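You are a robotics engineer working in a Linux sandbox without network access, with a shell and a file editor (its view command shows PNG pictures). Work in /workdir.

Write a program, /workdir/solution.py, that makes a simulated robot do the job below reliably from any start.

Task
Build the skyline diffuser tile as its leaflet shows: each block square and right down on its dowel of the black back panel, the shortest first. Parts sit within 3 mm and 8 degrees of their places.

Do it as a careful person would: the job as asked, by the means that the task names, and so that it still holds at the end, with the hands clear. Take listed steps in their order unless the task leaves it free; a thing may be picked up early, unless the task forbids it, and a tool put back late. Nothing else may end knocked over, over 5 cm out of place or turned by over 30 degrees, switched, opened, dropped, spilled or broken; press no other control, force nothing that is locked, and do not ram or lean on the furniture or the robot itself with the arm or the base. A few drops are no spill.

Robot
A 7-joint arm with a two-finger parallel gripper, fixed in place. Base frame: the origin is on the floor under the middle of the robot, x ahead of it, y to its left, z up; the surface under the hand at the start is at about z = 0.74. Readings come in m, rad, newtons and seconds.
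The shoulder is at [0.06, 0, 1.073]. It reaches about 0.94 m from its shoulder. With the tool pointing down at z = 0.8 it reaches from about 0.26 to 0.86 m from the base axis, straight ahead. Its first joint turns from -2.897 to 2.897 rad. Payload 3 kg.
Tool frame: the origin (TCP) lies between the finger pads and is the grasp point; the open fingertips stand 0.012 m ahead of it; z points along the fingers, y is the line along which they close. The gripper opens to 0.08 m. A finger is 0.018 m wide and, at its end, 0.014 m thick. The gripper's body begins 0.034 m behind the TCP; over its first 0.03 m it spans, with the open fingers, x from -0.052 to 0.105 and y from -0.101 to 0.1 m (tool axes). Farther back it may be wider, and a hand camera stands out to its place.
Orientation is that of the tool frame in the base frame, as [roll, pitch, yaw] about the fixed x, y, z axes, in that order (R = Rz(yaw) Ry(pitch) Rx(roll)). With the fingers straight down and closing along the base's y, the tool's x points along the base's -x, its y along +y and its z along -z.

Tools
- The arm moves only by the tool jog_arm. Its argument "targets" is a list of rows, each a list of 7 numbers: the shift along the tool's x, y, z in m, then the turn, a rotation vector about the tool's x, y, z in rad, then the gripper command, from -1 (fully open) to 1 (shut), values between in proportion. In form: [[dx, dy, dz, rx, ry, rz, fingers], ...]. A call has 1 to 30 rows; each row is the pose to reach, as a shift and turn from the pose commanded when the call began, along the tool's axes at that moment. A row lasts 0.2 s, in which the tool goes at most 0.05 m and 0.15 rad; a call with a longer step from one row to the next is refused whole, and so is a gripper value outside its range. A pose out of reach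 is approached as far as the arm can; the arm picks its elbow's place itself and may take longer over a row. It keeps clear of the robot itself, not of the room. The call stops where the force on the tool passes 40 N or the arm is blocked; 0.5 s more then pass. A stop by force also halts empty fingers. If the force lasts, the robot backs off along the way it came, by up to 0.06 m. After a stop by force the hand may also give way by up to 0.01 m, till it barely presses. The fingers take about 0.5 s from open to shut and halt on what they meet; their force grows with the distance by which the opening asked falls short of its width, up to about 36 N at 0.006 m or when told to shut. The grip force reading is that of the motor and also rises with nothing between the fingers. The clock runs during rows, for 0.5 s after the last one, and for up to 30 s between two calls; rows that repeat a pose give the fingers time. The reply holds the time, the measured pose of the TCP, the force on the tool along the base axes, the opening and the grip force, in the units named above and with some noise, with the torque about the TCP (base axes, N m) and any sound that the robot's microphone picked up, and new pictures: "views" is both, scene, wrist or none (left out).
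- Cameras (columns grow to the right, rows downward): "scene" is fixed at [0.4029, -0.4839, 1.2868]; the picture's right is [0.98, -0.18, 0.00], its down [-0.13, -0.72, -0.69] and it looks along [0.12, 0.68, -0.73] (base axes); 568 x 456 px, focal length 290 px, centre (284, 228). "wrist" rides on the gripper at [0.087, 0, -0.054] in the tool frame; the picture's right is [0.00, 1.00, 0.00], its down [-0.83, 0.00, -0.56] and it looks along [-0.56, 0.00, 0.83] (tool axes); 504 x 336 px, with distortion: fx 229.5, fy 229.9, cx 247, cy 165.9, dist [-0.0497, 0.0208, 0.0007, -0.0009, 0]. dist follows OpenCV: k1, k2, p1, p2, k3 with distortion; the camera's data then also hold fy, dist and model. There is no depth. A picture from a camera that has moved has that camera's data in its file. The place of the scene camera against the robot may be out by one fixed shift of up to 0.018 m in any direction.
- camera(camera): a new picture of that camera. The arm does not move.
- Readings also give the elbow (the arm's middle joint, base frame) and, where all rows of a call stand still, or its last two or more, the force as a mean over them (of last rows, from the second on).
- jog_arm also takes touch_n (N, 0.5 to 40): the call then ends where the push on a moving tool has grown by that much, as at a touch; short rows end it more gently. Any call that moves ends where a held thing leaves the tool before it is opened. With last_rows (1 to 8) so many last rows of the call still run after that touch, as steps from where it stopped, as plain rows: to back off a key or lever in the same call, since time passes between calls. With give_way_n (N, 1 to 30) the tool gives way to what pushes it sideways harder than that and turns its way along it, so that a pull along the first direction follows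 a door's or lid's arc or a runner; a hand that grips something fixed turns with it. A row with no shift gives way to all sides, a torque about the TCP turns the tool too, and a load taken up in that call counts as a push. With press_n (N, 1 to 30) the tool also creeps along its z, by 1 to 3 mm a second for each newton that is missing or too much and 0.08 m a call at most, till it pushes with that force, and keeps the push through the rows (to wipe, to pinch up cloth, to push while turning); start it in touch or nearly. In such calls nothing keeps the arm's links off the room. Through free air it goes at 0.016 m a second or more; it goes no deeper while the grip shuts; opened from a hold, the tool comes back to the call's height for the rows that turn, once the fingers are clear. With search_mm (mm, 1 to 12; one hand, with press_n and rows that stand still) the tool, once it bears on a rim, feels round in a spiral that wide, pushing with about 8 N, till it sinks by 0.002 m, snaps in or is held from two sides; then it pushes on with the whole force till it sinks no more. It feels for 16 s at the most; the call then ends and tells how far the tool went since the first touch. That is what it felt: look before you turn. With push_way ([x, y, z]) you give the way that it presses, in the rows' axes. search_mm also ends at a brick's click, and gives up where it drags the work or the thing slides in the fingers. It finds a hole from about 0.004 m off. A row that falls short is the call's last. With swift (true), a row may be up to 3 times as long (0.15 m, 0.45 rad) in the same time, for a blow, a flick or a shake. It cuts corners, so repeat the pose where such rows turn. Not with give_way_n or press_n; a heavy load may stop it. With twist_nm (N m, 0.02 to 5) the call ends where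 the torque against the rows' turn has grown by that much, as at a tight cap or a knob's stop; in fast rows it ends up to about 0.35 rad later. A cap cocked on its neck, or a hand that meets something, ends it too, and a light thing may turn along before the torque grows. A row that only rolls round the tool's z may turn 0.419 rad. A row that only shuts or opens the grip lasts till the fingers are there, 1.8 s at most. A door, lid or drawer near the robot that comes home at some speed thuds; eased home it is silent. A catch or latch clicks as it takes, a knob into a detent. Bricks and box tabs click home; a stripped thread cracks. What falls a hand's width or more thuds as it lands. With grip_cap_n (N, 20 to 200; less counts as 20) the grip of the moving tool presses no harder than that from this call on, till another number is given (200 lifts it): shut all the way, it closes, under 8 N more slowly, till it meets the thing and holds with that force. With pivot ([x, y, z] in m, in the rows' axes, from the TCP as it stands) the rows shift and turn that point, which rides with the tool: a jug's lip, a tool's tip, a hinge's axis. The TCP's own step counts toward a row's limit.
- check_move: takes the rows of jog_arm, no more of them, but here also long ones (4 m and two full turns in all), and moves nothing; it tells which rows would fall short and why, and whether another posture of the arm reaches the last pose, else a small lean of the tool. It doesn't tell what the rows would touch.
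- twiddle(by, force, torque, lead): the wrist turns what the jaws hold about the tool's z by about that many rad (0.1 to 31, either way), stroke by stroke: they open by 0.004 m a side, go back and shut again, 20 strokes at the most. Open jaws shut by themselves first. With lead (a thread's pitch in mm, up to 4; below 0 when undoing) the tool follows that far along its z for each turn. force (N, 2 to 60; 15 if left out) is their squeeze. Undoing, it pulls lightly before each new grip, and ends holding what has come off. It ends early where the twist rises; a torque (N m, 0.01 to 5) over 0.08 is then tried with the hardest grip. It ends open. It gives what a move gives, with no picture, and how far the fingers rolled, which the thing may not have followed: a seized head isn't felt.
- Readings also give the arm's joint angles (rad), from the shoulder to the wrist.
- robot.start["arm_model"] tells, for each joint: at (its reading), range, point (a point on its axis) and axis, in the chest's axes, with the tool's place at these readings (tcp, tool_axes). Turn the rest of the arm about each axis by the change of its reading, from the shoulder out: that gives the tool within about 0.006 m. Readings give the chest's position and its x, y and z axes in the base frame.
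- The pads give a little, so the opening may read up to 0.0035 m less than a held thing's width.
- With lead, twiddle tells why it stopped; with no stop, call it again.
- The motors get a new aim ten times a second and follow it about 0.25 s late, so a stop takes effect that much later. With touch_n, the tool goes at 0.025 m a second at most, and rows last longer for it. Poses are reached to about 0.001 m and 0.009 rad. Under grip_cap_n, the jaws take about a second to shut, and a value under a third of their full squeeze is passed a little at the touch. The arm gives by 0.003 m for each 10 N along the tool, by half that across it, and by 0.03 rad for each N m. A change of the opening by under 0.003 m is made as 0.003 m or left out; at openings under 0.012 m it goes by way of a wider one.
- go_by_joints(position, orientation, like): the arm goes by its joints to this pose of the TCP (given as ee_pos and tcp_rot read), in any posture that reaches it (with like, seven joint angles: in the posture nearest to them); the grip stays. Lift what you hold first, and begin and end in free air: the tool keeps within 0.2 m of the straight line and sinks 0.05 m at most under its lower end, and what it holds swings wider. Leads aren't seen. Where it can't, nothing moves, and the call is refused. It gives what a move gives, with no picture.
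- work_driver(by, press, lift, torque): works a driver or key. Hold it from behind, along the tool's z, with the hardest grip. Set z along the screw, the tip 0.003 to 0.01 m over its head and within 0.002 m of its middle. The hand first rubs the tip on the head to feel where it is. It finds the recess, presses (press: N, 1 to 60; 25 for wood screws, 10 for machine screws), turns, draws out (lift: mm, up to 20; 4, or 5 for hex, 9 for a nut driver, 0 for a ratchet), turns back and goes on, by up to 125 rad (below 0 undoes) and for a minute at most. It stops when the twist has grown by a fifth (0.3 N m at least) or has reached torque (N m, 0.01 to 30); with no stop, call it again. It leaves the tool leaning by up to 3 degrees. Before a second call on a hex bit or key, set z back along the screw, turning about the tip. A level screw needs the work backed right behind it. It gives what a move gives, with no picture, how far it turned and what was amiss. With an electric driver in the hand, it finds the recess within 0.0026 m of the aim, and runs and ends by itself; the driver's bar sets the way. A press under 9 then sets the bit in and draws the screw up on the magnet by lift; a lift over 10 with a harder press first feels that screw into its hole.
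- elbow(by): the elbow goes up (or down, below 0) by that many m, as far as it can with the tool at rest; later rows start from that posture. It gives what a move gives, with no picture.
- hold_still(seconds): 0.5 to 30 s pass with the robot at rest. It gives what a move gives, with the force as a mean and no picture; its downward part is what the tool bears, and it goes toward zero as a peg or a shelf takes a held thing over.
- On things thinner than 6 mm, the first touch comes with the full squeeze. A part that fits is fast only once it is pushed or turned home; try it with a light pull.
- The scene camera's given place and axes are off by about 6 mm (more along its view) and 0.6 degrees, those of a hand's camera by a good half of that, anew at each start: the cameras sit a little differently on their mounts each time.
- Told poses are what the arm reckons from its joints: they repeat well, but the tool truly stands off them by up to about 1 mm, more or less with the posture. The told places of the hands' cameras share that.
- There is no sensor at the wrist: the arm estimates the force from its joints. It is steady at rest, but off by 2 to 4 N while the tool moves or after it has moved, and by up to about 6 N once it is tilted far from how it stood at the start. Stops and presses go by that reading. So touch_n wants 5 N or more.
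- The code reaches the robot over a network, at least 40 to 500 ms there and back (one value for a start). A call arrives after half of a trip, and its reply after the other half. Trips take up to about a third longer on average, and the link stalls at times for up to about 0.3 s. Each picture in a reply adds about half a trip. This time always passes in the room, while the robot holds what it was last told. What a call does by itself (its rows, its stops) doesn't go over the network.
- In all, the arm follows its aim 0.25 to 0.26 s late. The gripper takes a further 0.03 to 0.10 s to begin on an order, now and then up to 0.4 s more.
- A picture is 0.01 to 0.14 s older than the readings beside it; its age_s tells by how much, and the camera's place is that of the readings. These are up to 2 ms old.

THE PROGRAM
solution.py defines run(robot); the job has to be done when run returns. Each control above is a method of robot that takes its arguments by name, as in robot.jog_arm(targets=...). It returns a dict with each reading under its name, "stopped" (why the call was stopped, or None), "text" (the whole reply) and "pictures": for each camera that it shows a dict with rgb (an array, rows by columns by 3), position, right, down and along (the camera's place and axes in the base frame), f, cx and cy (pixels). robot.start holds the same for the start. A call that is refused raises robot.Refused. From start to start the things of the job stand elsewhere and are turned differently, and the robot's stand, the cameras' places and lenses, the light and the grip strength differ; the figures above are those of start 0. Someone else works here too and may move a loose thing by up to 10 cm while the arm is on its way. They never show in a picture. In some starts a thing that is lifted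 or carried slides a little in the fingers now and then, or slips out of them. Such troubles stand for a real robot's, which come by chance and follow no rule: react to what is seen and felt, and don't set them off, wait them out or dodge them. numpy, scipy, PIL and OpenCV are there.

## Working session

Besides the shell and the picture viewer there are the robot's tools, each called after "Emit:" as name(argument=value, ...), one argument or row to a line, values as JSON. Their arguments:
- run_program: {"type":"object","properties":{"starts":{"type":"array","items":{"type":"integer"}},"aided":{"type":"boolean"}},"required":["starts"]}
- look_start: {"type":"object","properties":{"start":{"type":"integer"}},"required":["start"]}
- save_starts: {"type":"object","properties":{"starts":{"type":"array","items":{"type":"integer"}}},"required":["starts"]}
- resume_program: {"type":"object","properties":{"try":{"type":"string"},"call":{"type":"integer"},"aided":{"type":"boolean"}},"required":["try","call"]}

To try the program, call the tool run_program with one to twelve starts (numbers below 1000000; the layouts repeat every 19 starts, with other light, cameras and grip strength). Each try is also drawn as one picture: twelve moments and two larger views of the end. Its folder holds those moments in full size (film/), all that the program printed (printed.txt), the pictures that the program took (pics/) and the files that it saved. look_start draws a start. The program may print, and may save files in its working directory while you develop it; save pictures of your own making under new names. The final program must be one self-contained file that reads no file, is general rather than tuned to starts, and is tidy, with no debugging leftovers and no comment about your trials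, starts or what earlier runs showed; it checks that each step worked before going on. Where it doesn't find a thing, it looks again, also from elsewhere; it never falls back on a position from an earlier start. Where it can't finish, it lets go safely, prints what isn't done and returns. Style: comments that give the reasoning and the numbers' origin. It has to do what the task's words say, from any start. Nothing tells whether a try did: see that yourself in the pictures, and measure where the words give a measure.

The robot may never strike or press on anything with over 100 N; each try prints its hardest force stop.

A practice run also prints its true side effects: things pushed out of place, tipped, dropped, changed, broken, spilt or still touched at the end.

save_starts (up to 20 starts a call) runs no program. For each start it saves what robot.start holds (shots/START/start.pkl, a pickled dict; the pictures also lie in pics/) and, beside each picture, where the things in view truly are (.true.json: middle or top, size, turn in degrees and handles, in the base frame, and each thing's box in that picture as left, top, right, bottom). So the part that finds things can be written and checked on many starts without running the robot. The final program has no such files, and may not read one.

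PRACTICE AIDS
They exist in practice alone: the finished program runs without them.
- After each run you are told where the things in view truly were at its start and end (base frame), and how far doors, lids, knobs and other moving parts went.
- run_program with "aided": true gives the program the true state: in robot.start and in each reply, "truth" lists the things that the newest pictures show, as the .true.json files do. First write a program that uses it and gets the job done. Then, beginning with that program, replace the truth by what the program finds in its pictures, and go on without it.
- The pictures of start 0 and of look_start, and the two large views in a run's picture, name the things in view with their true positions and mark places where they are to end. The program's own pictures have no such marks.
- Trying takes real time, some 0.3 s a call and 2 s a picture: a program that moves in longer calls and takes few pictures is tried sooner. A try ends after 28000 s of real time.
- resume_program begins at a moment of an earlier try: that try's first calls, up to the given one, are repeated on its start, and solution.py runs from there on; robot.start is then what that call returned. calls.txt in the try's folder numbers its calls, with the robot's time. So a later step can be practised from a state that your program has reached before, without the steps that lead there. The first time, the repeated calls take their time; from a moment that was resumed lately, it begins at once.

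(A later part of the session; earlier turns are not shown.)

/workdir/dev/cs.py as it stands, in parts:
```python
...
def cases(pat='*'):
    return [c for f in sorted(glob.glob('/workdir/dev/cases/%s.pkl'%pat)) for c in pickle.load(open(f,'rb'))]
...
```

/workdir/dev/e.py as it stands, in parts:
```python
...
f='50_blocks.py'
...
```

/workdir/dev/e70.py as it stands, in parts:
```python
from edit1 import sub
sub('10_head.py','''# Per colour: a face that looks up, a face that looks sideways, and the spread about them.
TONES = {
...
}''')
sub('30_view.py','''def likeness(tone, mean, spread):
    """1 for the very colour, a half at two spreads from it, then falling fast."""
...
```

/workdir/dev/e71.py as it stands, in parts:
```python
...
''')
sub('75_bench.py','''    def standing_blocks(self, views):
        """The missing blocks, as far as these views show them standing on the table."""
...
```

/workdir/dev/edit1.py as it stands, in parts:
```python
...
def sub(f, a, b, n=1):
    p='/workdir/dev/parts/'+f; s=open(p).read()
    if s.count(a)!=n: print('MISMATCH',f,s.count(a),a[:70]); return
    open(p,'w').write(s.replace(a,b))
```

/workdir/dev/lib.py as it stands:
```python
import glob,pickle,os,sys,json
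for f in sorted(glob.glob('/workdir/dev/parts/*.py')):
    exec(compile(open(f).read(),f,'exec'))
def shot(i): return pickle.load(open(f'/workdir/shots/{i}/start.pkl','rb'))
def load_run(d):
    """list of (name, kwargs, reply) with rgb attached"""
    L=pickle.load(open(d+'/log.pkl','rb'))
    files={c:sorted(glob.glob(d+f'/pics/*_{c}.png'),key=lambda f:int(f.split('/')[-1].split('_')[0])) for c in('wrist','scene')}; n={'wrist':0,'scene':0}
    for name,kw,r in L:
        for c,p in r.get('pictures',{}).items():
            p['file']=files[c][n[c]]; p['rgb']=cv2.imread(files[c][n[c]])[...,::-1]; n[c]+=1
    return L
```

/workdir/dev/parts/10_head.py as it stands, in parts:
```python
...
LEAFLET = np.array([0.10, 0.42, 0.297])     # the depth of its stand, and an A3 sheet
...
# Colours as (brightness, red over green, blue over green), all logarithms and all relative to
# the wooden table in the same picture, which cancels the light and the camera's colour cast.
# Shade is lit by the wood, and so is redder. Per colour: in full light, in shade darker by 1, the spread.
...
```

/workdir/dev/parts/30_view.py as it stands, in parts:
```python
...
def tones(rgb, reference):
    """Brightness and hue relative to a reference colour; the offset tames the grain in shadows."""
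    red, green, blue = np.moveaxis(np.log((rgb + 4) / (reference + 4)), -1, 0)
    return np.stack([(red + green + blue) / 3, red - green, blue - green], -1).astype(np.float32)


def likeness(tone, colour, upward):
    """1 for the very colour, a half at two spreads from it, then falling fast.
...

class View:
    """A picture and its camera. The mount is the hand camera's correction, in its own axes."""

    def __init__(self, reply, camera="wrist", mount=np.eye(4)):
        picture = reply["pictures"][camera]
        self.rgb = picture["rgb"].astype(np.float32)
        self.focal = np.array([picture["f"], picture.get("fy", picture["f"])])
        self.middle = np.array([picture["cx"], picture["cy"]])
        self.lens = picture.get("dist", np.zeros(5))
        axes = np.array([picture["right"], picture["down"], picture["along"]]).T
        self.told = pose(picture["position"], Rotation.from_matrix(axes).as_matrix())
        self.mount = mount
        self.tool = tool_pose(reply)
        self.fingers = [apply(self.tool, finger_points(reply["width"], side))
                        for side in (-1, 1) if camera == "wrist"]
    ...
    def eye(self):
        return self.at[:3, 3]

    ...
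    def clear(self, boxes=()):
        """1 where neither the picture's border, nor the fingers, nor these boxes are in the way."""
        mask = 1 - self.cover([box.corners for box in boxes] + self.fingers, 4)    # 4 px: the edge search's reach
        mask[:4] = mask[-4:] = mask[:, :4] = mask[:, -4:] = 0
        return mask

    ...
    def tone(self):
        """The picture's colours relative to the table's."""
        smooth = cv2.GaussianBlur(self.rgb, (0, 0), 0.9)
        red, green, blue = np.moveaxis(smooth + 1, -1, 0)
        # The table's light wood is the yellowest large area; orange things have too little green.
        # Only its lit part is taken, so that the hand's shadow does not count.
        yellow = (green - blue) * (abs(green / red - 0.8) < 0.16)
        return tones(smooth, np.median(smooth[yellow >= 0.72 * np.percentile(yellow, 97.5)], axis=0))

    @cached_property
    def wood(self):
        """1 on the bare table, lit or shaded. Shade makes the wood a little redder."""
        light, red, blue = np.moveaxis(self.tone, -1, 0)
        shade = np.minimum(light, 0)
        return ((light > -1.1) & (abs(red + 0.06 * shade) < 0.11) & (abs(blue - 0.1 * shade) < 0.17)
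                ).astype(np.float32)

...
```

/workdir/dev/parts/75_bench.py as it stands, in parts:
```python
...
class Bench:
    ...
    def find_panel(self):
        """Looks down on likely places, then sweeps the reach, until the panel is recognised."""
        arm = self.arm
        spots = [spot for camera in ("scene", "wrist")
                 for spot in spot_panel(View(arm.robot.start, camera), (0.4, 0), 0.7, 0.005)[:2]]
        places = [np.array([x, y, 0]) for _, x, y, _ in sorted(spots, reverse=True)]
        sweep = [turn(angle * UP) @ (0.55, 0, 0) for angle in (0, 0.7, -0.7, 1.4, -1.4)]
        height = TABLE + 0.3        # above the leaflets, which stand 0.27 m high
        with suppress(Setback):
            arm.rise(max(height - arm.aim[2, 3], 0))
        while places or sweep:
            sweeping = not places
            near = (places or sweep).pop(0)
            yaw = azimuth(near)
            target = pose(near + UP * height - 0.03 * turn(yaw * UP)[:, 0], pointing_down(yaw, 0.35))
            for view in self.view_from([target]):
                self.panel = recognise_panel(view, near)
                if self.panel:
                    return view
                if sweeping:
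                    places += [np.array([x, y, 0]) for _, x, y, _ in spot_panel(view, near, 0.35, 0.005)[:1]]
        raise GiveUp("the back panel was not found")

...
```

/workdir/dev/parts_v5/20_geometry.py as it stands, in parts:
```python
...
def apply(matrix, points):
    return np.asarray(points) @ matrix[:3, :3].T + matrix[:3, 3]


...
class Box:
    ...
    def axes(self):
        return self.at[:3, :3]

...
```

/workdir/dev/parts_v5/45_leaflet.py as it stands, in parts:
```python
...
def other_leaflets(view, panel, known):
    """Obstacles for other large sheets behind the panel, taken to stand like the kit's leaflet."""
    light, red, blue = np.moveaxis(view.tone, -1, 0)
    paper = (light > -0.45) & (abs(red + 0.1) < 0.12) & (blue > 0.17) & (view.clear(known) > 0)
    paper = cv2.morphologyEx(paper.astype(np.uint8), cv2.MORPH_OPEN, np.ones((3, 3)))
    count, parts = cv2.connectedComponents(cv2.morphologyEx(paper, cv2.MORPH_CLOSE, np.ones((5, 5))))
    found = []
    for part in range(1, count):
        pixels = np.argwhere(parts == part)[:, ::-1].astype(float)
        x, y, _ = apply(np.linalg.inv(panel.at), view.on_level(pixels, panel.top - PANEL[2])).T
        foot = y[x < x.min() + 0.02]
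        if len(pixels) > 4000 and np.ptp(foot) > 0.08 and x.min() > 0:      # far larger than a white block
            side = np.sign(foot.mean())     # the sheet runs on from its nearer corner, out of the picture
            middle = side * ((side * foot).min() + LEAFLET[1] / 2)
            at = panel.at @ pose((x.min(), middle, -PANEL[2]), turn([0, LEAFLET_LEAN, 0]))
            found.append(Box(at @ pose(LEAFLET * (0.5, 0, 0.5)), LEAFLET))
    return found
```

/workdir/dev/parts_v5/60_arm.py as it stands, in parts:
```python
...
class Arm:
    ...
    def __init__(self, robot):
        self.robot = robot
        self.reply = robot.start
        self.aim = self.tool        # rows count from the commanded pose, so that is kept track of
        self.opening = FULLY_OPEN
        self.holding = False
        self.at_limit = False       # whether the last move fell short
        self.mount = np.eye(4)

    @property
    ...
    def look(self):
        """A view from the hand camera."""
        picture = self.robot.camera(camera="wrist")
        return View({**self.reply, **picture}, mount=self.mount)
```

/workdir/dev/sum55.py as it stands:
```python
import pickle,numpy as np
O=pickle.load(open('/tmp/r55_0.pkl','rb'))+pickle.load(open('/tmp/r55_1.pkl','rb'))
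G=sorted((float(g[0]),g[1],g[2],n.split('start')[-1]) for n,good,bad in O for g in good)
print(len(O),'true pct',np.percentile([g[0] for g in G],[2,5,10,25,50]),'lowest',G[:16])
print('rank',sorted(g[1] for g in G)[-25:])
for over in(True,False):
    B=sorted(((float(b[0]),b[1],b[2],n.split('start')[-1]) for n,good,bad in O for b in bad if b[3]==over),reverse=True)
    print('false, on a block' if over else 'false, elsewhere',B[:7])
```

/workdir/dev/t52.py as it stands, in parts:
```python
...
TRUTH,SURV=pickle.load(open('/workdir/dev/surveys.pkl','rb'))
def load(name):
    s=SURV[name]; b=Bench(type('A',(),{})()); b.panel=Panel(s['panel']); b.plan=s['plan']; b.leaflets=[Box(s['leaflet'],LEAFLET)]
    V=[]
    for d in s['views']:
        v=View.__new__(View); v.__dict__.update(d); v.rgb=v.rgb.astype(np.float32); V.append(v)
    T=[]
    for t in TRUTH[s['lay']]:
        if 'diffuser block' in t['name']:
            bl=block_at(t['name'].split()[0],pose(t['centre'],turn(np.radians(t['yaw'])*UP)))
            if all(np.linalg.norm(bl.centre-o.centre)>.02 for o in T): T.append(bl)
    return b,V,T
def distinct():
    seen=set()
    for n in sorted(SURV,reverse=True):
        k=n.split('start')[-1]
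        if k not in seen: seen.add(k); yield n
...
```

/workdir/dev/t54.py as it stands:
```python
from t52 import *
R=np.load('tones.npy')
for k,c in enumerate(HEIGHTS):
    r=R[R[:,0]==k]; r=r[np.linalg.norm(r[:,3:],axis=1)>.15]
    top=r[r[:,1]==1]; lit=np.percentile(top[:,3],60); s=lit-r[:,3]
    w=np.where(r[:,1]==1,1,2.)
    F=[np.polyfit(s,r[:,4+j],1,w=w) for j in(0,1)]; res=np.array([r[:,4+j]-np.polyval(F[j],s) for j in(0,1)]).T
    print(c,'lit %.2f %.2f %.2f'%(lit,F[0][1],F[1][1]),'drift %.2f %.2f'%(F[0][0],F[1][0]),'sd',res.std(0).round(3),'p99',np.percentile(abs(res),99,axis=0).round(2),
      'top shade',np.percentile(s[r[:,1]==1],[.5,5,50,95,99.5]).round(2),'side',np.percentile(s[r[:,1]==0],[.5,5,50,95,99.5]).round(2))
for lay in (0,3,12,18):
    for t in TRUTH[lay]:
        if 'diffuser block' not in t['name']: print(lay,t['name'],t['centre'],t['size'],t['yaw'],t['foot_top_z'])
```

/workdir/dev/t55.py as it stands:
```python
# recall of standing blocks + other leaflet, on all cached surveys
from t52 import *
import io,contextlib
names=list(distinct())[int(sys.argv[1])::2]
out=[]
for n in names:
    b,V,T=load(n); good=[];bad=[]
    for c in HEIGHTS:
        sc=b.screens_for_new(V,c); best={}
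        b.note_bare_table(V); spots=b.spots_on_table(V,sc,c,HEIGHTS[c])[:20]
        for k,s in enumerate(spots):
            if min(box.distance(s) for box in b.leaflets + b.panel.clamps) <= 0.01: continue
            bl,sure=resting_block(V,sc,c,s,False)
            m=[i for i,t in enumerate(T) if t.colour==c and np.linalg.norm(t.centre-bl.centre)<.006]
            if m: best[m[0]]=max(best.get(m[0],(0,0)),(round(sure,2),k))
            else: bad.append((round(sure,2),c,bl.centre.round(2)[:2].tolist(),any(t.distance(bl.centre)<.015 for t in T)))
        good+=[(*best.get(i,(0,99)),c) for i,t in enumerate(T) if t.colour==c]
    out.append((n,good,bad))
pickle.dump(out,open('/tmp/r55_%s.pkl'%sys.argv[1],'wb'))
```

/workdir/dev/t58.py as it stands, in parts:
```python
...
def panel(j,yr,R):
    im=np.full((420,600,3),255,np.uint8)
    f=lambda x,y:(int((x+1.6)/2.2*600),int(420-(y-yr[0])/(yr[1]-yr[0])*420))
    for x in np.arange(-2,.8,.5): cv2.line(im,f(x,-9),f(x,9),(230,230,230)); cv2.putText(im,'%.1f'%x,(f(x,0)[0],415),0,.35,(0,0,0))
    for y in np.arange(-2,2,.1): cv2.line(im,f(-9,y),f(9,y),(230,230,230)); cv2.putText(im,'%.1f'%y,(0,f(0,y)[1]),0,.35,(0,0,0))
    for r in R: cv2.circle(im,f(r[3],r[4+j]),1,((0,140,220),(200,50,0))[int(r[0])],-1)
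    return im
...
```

```bash
cd /workdir/dev; export OMP_NUM_THREADS=1 OPENBLAS_NUM_THREADS=1; cat cs.py; cat > t61.py <<'E'
from t52 import *
np.set_printoptions(precision=2,suppress=True,linewidth=170)
def old(rgb):
    smooth = cv2.GaussianBlur(rgb.astype(np.float32), (0, 0), 0.9)
    red, green, blue = np.moveaxis(smooth + 1, -1, 0)
    yellow = (green - blue) * (abs(green / red - 0.8) < 0.16)
    return np.median(smooth[yellow >= 0.72 * np.percentile(yellow, 97.5)], axis=0)
def new(rgb):
    pixels=cv2.GaussianBlur(rgb.astype(np.float32), (0, 0), 0.9).reshape(-1,3)+1
    warmth,light=np.log(pixels[:,0]/pixels[:,2]),pixels.mean(1)
    counts,edges=np.histogram(warmth,np.arange(-1,2,.02),weights=light**2)
    alike=abs(warmth-edges[np.argmax(gaussian_filter1d(counts,4))])<.12
    return np.median(pixels[alike&(light>np.percentile(light[alike],10))],axis=0)
D=[]
for n in distinct():
    b,V,T=load(n); D.append([tones(new(v.rgb),old(V[0].rgb)) for v in V])
D=np.array(D); print(np.percentile(D,[0,5,50,95,100],axis=0).reshape(5,-1))
for c in('wrist','scene'):
    F=sorted(glob.glob('/workdir/shots/*/pics/000_%s.png'%c)+glob.glob('/workdir/runs/02[04]*/pics/000_%s.png'%c))
    D=np.array([tones(new(I),old(I)) for I in (cv2.imread(f)[...,::-1] for f in F)]); print(c,np.percentile(D,[0,5,50,95,100],axis=0).T, [f[9:28] for f,d in zip(F,D) if abs(d).max()>.15])
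E
python3 t61.py
```

```text
from lib import *
import time,io,contextlib
np.set_printoptions(suppress=True,linewidth=200,precision=3)
def cases(pat='*'):
    return [c for f in sorted(glob.glob('/workdir/dev/cases/%s.pkl'%pat)) for c in pickle.load(open(f,'rb'))]
def setup(c):
    b=Bench(None); b.panel=Panel(c['panel']); b.plan=c['plan']
    b.leaflets=[Box(*x) for x in c['leaflets']]; b.loose=[Box(*x) for x in c['loose']]; b.placed={s:Box(*x) for s,x in c['placed'].items()}
    return b,[View(r,mount=c['mount']) for r in c['replies']]
def draw(views,boxes,out,masks=None,sc=1.0,cols=2):
    ims=[]
    for k,v in enumerate(views):
        im=np.clip(v.rgb*1.3,0,255)[...,::-1].copy()
        if masks is not None: im[...,0]=np.where(masks[k]<0.5,np.minimum(im[...,0]+70,255),im[...,0])
        im=cv2.resize(im.astype(np.uint8),None,fx=sc,fy=sc)
        for box,col in boxes:
            P=v.project(box.corners)*sc
            for i in range(8):
                for j in (1,2,4):
                    if i&j==0: cv2.line(im,tuple(np.rint(P[i]).astype(int).tolist()),tuple(np.rint(P[i|j]).astype(int).tolist()),col,1)
        ims.append(im)
    while len(ims)%cols: ims.append(ims[0]*0)
    cv2.imwrite(out,np.vstack([np.hstack(ims[k:k+cols]) for k in range(0,len(ims),cols)]))
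[[-0.22 -0.09 -0.06 -0.16 -0.08 -0.07 -0.22 -0.08 -0.07 -0.08 -0.21  0.2 ]
 [-0.03 -0.04 -0.   -0.11 -0.03 -0.   -0.11 -0.04 -0.01  0.05 -0.16  0.26]
 [-0.01 -0.01  0.01  0.   -0.    0.01 -0.01 -0.01  0.01  0.14 -0.13  0.28]
 [ 0.03  0.    0.07  0.1   0.    0.05  0.11  0.01  0.06  0.28 -0.12  0.31]
 [ 0.32  0.03  0.09  0.35  0.04  0.07  0.37  0.03  0.1   0.44 -0.1   0.33]]
wrist [[-0.11 -0.08 -0.01  0.18  0.47]
 [-0.18 -0.15 -0.    0.01  0.03]
 [-0.01 -0.    0.01  0.29  0.33]] ['runs/020_start1009/', 'shots/15/pics/000_w', 'shots/23/pics/000_w', 'shots/26/pics/000_w', 'shots/3/pics/000_wr', 'shots/34/pics/000_w', 'shots/35/pics/000_w']
scene [[-0.84 -0.59 -0.38  0.03  0.17]
 [-0.16 -0.15 -0.1  -0.01  0.  ]
 [-0.01  0.22  0.3   0.34  0.42]] ['runs/020_start1007/', 'runs/020_start1008/', 'runs/020_start1009/', 'runs/020_start1011/', 'runs/020_start1012/', 'runs/020_start1013/', 'runs/020_start1014/', 'runs/020_start1015/', 'runs/020_start1017/', 'runs/020_start1018/', 'runs/024_start2000/', 'runs/024_start2001/', 'runs/024_start2002/', 'runs/024_start2003/', 'runs/024_start2004/', 'runs/024_start2005/', 'runs/024_start2006/', 'runs/024_start2007/', 'runs/024_start2008/', 'runs/024_start2009/', 'runs/024_start2010/', 'runs/024_start2011/', 'shots/0/pics/000_sc', 'shots/1/pics/000_sc', 'shots/10/pics/000_s', 'shots/11/pics/000_s', 'shots/12/pics/000_s', 'shots/13/pics/000_s', 'shots/14/pics/000_s', 'shots/15/pics/000_s', 'shots/16/pics/000_s', 'shots/17/pics/000_s', 'shots/18/pics/000_s', 'shots/19/pics/000_s', 'shots/2/pics/000_sc', 'shots/20/pics/000_s', 'shots/22/pics/000_s', 'shots/23/pics/000_s', 'shots/24/pics/000_s', 'shots/25/pics/000_s', 'shots/26/pics/000_s', 'shots/27/pics/000_s', 'shots/28/pics/000_s', 'shots/29/pics/000_s', 'shots/3/pics/000_sc', 'shots/30/pics/000_s',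 'shots/31/pics/000_s', 'shots/32/pics/000_s', 'shots/33/pics/000_s', 'shots/34/pics/000_s', 'shots/35/pics/000_s', 'shots/36/pics/000_s', 'shots/37/pics/000_s', 'shots/4/pics/000_sc', 'shots/5/pics/000_sc', 'shots/6/pics/000_sc', 'shots/7/pics/000_sc', 'shots/8/pics/000_sc', 'shots/9/pics/000_sc']
```

```bash
cd /workdir/dev; export OMP_NUM_THREADS=1 OPENBLAS_NUM_THREADS=1; cat > e72.py <<'E'
from edit1 import sub
sub('30_view.py','''class View:
    """A picture and its camera. The mount is the hand camera's correction, in its own axes."""

    def __init__(self, reply, camera="wrist", mount=np.eye(4)):
        picture = reply["pictures"][camera]
        self.rgb = picture["rgb"].astype(np.float32)
''','''def table_colour(rgb):
    """The colour of the lit table, in a picture that shows much of it, whatever the colour of the light."""
    pixels = cv2.GaussianBlur(rgb, (0, 0), 0.9).reshape(-1, 3) + 1
    redness, yellow = np.log(pixels[:, 0] / pixels[:, 1]), np.maximum(pixels[:, 1] - pixels[:, 2], 0)
    # Light wood is the largest yellow area. In redness it varies by 0.04; paper lies 0.13 below it.
    counts, edges = np.histogram(redness, np.arange(-1, 1, 0.01), weights=yellow ** 2)
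    yellow *= abs(redness - edges[np.argmax(gaussian_filter1d(counts, 4))]) < 0.12
    return np.median(pixels[yellow >= 0.72 * np.percentile(yellow, 97.5)], axis=0)      # not the shaded part


class View:
    """A picture and its camera.

    mount: the hand camera's correction, in its own axes. reference: the table's colour, once that is known.
    """

    def __init__(self, reply, camera="wrist", mount=np.eye(4), reference=None):
        picture = reply["pictures"][camera]
        self.rgb = picture["rgb"].astype(np.float32)
        self.reference = table_colour(self.rgb) if reference is None else reference
''')
sub('30_view.py','''        smooth = cv2.GaussianBlur(self.rgb, (0, 0), 0.9)
        red, green, blue = np.moveaxis(smooth + 1, -1, 0)
        # The table's light wood is the yellowest large area; orange things have too little green.
        # Only its lit part is taken, so that the hand's shadow does not count.
        yellow = (green - blue) * (abs(green / red - 0.8) < 0.16)
        return tones(smooth, np.median(smooth[yellow >= 0.72 * np.percentile(yellow, 97.5)], axis=0))
''','''        return tones(cv2.GaussianBlur(self.rgb, (0, 0), 0.9), self.reference)
''')
sub('30_view.py','''        """1 on the bare table, lit or shaded. Shade makes the wood a little redder."""
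        light, red, blue = np.moveaxis(self.tone, -1, 0)
        shade = np.minimum(light, 0)
        return ((light > -1.1) & (abs(red + 0.06 * shade) < 0.11) & (abs(blue - 0.1 * shade) < 0.17)
                ).astype(np.float32)''','''        """1 on the bare table, lit or shaded. The limits lie half way to paper and to brown."""
        light, red, blue = np.moveaxis(self.tone, -1, 0)
        gloss = np.maximum(light, -0.4)     # the wood's sheen is grey, and fades in the shade
        return ((light > -1.2) & (abs(red + 0.16 * gloss) < 0.1) & (abs(blue - 0.2 * gloss + 0.05) < 0.17)
                ).astype(np.float32)''')
sub('60_arm.py','''        self.mount = np.eye(4)
''','''        self.mount, self.reference = np.eye(4), None        # for its views; both are learnt at the panel
''')
sub('60_arm.py','mount=self.mount)','mount=self.mount, reference=self.reference)')
sub('75_bench.py','''                if self.panel:
                    return view''','''                if self.panel:
                    arm.reference = view.reference
                    return view''')
sub('10_head.py','''# the wooden table in the same picture, which cancels the light and the camera's colour cast.''','''# the lit wooden table, which cancels the light and the camera's colour cast.''')
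E
python3 e72.py
python3 - <<'E'
s=open('t52.py').read()
s=s.replace("V.append(v)\n","V.append(v); v.reference=table_colour(V[0].rgb)\n"); open('t52.py','w').write(s)
s=open('cs.py').read()
s=s.replace("    return b,[View(r,mount=c['mount']) for r in c['replies']]","    d=c['run'] if c['run'][0]=='/' else '/workdir/runs/'+c['run']\n    ref=table_colour(cv2.imread(sorted(glob.glob(d+'/pics/*_wrist.png'))[1])[...,::-1].astype(np.float32)) if os.environ.get('FIX','1')=='1' else None\n    return b,[View(r,mount=c['mount'],reference=ref) for r in c['replies']]"); open('cs.py','w').write(s)
E
python3 t58.py; python3 - <<'E'
import numpy as np
R=np.load('/workdir/dev/wp.npy'); l,r,b=R[:,3:].T; g=np.maximum(l,-.4)
w=(l>-1.2)&(abs(r+.16*g)<.1)&(abs(b-.2*g+.05)<.17)
for kind in(0,1):
    m=R[:,0]==kind; print(kind,w[m].mean(),sorted((round(w[m&(R[:,1]==k)].mean(),2),k) for k in set(R[:,1]))[::1-2*kind][:6])
E
python3 -c "
from cs import *
C=cases(); print(len(C),sorted(set(c['run'] for c in C)))"
```

```text
0 0.9925202447919886 [(np.float64(0.9), np.float64(1.0)), (np.float64(0.91), np.float64(1019.0)), (np.float64(0.96), np.float64(4.0)), (np.float64(0.98), np.float64(22.0)), (np.float64(0.98), np.float64(2011.0)), (np.float64(0.99), np.float64(2.0))]
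1 0.00023923444976076556 [(np.float64(0.01), np.float64(1020.0)), (np.float64(0.0), np.float64(2011.0)), (np.float64(0.0), np.float64(2010.0)), (np.float64(0.0), np.float64(2009.0)), (np.float64(0.0), np.float64(2008.0)), (np.float64(0.0), np.float64(2007.0))]
133 ['../runs/019_start40', '../runs/019_start41', '../runs/019_start47', '../runs/020_start1007', '../runs/020_start1008', '../runs/020_start1009', '../runs/020_start1011', '../runs/020_start1013', '../runs/020_start1014', '../runs/020_start1018']
```

View /tmp/a.png

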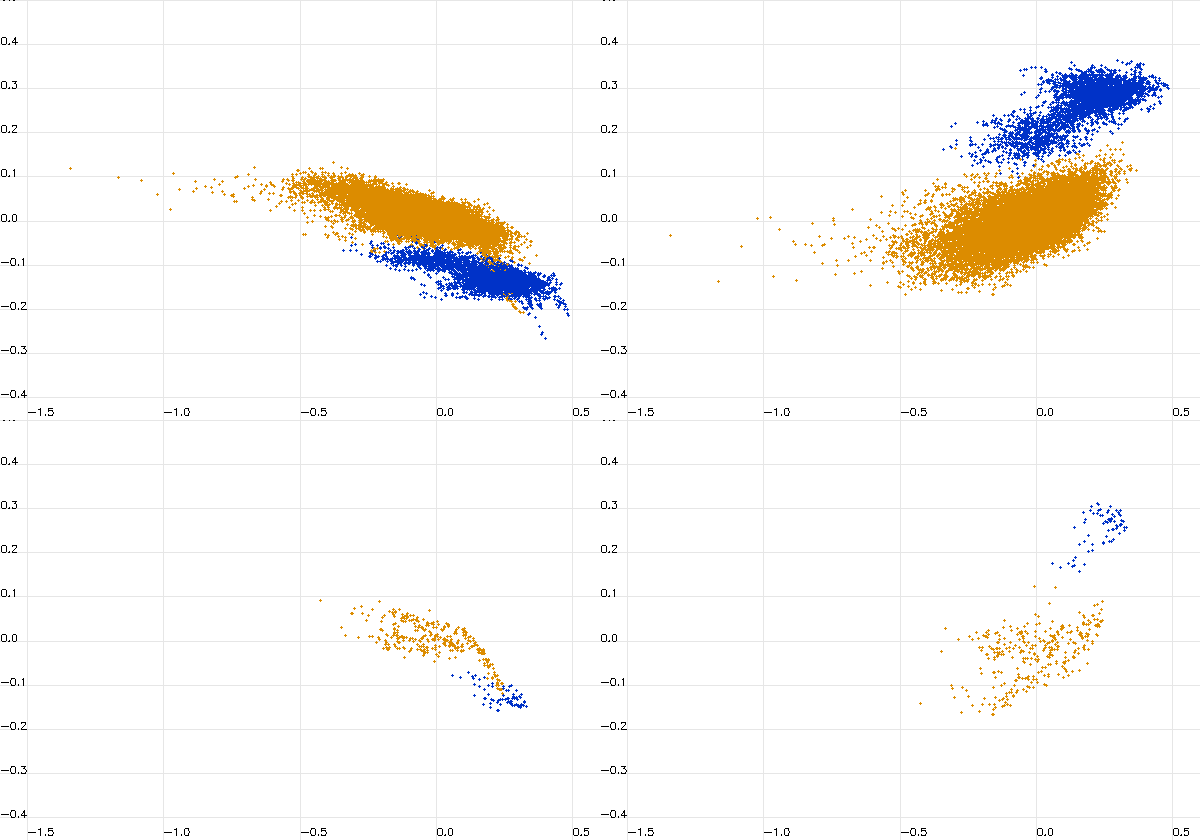

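```bash
cd /workdir/dev; export OMP_NUM_THREADS=1 OPENBLAS_NUM_THREADS=1; cat > e73.py <<'E'
from edit1 import sub
sub('30_view.py','''        return ((light > -1.2) & (abs(red + 0.16 * gloss) < 0.1) & (abs(blue - 0.2 * gloss + 0.05) < 0.17)''','''        return ((light > -1.2) & (abs(red + 0.16 * gloss + 0.05) < 0.15) & (abs(blue - 0.2 * gloss + 0.05) < 0.17)''')
sub('45_leaflet.py','''    light, red, blue = np.moveaxis(view.tone, -1, 0)
    paper = (light > -0.45) & (abs(red + 0.1) < 0.12) & (blue > 0.17) & (view.clear(known) > 0)
''','''    paper = (likeness(view.tone, "white", 0.7) > 0.6) & (view.wood < view.clear(known))
''')
E
python3 e73.py; python3 t52.py 2>/dev/null; python3 t54.py | head -5; cat > t62.py <<'E'
from t52 import *
res={}
for n in distinct():
    if n.endswith('start19'): continue
    b,V,T=load(n); row=[]
    for v in V[2:]:
        o=other_leaflets(v,b.panel,T+b.leaflets)
        row.append([tuple(int(x) for x in (apply(np.linalg.inv(b.panel.at),apply(x.at,LEAFLET*(-.5,.5,-.5)))[:2]*1000).round()) for x in o])
    res.setdefault(SURV[n]['lay'],[]).append((n.split('start')[-1],row))
for lay in sorted(res): print(lay,' '.join('%s:%s'%(k,str(r).replace(' ','').replace('[(','').replace(')]','').replace('),(','&')) for k,r in res[lay]))
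E
python3 t62.py
```

```text
white lit 0.36 -0.15 0.28 drift 0.18 -0.18 sd [0.033 0.037] p99 [0.11 0.12] top shade [-0.14 -0.09  0.02  0.2   0.3 ] side [0.43 0.58 0.83 1.18 1.33]
orange lit -0.26 0.42 -0.29 drift 0.22 -0.50 sd [0.035 0.078] p99 [0.11 0.22] top shade [-0.21 -0.14  0.02  0.23  0.54] side [0.39 0.54 0.81 1.23 1.31]
teal lit -0.40 -0.83 0.35 drift 0.04 -0.16 sd [0.063 0.038] p99 [0.16 0.11] top shade [-0.29 -0.17  0.03  0.34  0.45] side [0.42 0.51 0.75 1.22 1.42]
grey lit -0.18 -0.18 0.37 drift 0.19 -0.21 sd [0.043 0.057] p99 [0.1  0.14] top shade [-0.24 -0.15  0.02  0.36  0.52] side [0.27 0.38 0.62 1.07 1.2 ]
brown lit -0.67 0.12 0.10 drift 0.15 -0.33 sd [0.03 0.06] p99 [0.08 0.18] top shade [-0.34 -0.23  0.04  0.49  0.68] side [0.17 0.26 0.55 0.92 1.19]
0 1007:[139,-472,143,-344]
1 1008:[[],144,-353] 20:[[],145,-352] 1:[[],159,-379]
2 2:[138,-469,141,-340] 1009:[142,-339,143,-343] 40:[141,-476,144,-342] 21:[138,-480,144,-343]
3 3:[133,-338,139,-339] 1010:[131,-475,142,-344] 41:[138,-339,142,-344] 22:[[],[]]
4 4:[22,-454,[]] 1011:[[],139,-338] 42:[135,-338,142,-340] 23:[141,-340,144,-342]
5 2000:[142,-339,143,-346] 1012:[142,-340,145,-343]
6 2001:[[],142,-344] 1013:[[],143,-343]
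7 2002:[140,-337,143,-341] 7:[[],144,-344] 1014:[143,-497,144,-342] 45:[139,-338,142,-344] 26:[142,-476,144,-344]
8 2003:[[],144,-344] 1015:[143,-479,145,-343]
9 2004:[141,-481,145,-344] 9:[140,-461,144,-343] 1016:[140,-339,144,-345] 47:[137,-485,143,-343] 28:[[],143,-345]
10 2005:[141,-494,143,-350] 10:[141,-339,143,-350] 1017:[141,-469,143,-350]
11 2006:[[],143,-343] 1018:[142,-475,141,-344]
12 2007:[142,-470,144,-343] 12:[143,-340,144,-344] 1019:[142,-462,144,-343] 50:[141,-340,143,-341] 31:[139,-375,143,-341]
13 2008:[144,-340,145,-345] 1020:[[],143,-340]
14 2009:[138,-361,145,-354] 1021:[[],144,-356]
15 2010:[[],141,-340] 15:[143,-488,144,-344] 1022:[141,-349,143,-356]
16 2011:[138,-474,139,-341] 16:[143,-340,144,-345]
17 17:[141,-487,143,-343]
18 18:[141,-342,144,-344] 56:[144,-454,146,-346] 37:[140,-445,142,-345]
```

```bash
cd /workdir/dev; export OMP_NUM_THREADS=1 OPENBLAS_NUM_THREADS=1; python3 - <<'E'
from t52 import *
D={}
for lay in TRUTH:
    for t in TRUTH[lay]: D.setdefault(t['name'],t)
for d in ('021_start7','023_start12','023_start9','023_start7','023_start18'):
    try:
        for n,kw,r in pickle.load(open('/workdir/runs/'+d+'/log.pkl','rb')):
            for t in r.get('truth',[]): D.setdefault(t['name'],t)
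    except Exception as e: pass
for k,t in D.items(): print(k,t.get('centre'),t.get('size'),t.get('foot_top_z'))
print([n for n in distinct() if n.split('start')[-1] in('4','22')])
E
(python3 t55.py 0 & python3 t55.py 1; wait); python3 sum55.py
```

```text
white diffuser block [0.758, 0.208, 0.754] [0.04, 0.04, 0.028] [0.74, 0.768]
orange diffuser block [0.746, -0.25, 0.762] [0.04, 0.04, 0.043] [0.74, 0.783]
teal diffuser block [0.778, 0.105, 0.769] [0.04, 0.04, 0.058] [0.74, 0.798]
grey diffuser block [0.677, -0.327, 0.777] [0.04, 0.04, 0.073] [0.74, 0.813]
brown diffuser block [0.824, -0.144, 0.784] [0.04, 0.04, 0.088] [0.74, 0.828]
red scrap tray [0.53, -0.455, 0.752] [0.1, 0.08, 0.025] [0.74, 0.765]
microphone capsule [0.59, -0.495, 0.753] [0.035, 0.035, 0.026] [0.74, 0.766]
microphone sleeve [0.59, -0.575, 0.77] [0.042, 0.042, 0.06] [0.74, 0.8]
diffuser leaflet [0.703, 0.584, 0.873] [0.42, 0.193, 0.265] [0.74, 1.005]
snake plant [0.44, 0.49, 0.8] [0.168, 0.168, 0.5] [0.55, 1.05]
mug [0.219, 0.983, 0.597] [0.116, 0.078, 0.095] [0.55, 0.645]
microphone leaflet [0.985, 0.328, 0.873] [0.42, 0.193, 0.265] [0.74, 1.005]
microphone windscreen [0.972, 0.074, 0.765] [0.058, 0.058, 0.05] [0.74, 0.79]
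['023_start4', '017_start22']
56 true pct [0.5618 0.62   0.68   0.75   0.82  ] lowest [(0.0, 99, 'brown', '19'), (0.0, 99, 'orange', '19'), (0.0, 99, 'white', '19'), (0.0, 99, 'white', '19'), (0.34, 0, 'white', '1015'), (0.34, 0, 'white', '2003'), (0.48, 1, 'white', '17'), (0.52, 2, 'white', '2001'), (0.55, 1, 'white', '2'), (0.55, 2, 'white', '1'), (0.55, 6, 'grey', '18'), (0.56, 0, 'white', '1009'), (0.57, 0, 'white', '2009'), (0.57, 1, 'white', '26'), (0.57, 8, 'grey', '2007'), (0.59, 0, 'white', '2004')]
rank [6, 6, 6, 6, 6, 6, 6, 7, 7, 7, 8, 8, 8, 8, 8, 8, 9, 10, 13, 14, 15, 99, 99, 99, 99]
false, on a block [(0.16, 'white', [0.16, 0.48], '26'), (0.16, 'teal', [0.58, 0.25], '47'), (0.14, 'teal', [0.58, 0.25], '9'), (0.12, 'white', [0.34, 0.39], '2'), (0.12, 'teal', [0.65, 0.3], '45'), (0.11, 'white', [0.34, 0.39], '21'), (0.11, 'teal', [0.54, -0.15], '4')]
false, elsewhere [(0.46, 'orange', [0.79, -0.41], '19'), (0.31, 'white', [0.71, -0.01], '19'), (0.22, 'white', [0.07, 0.41], '2001'), (0.22, 'brown', [0.56, -0.6], '19'), (0.22, 'brown', [0.56, -0.6], '19'), (0.21, 'white', [0.67, 0.07], '19'), (0.2, 'grey', [0.63, 0.64], '1016')]
```

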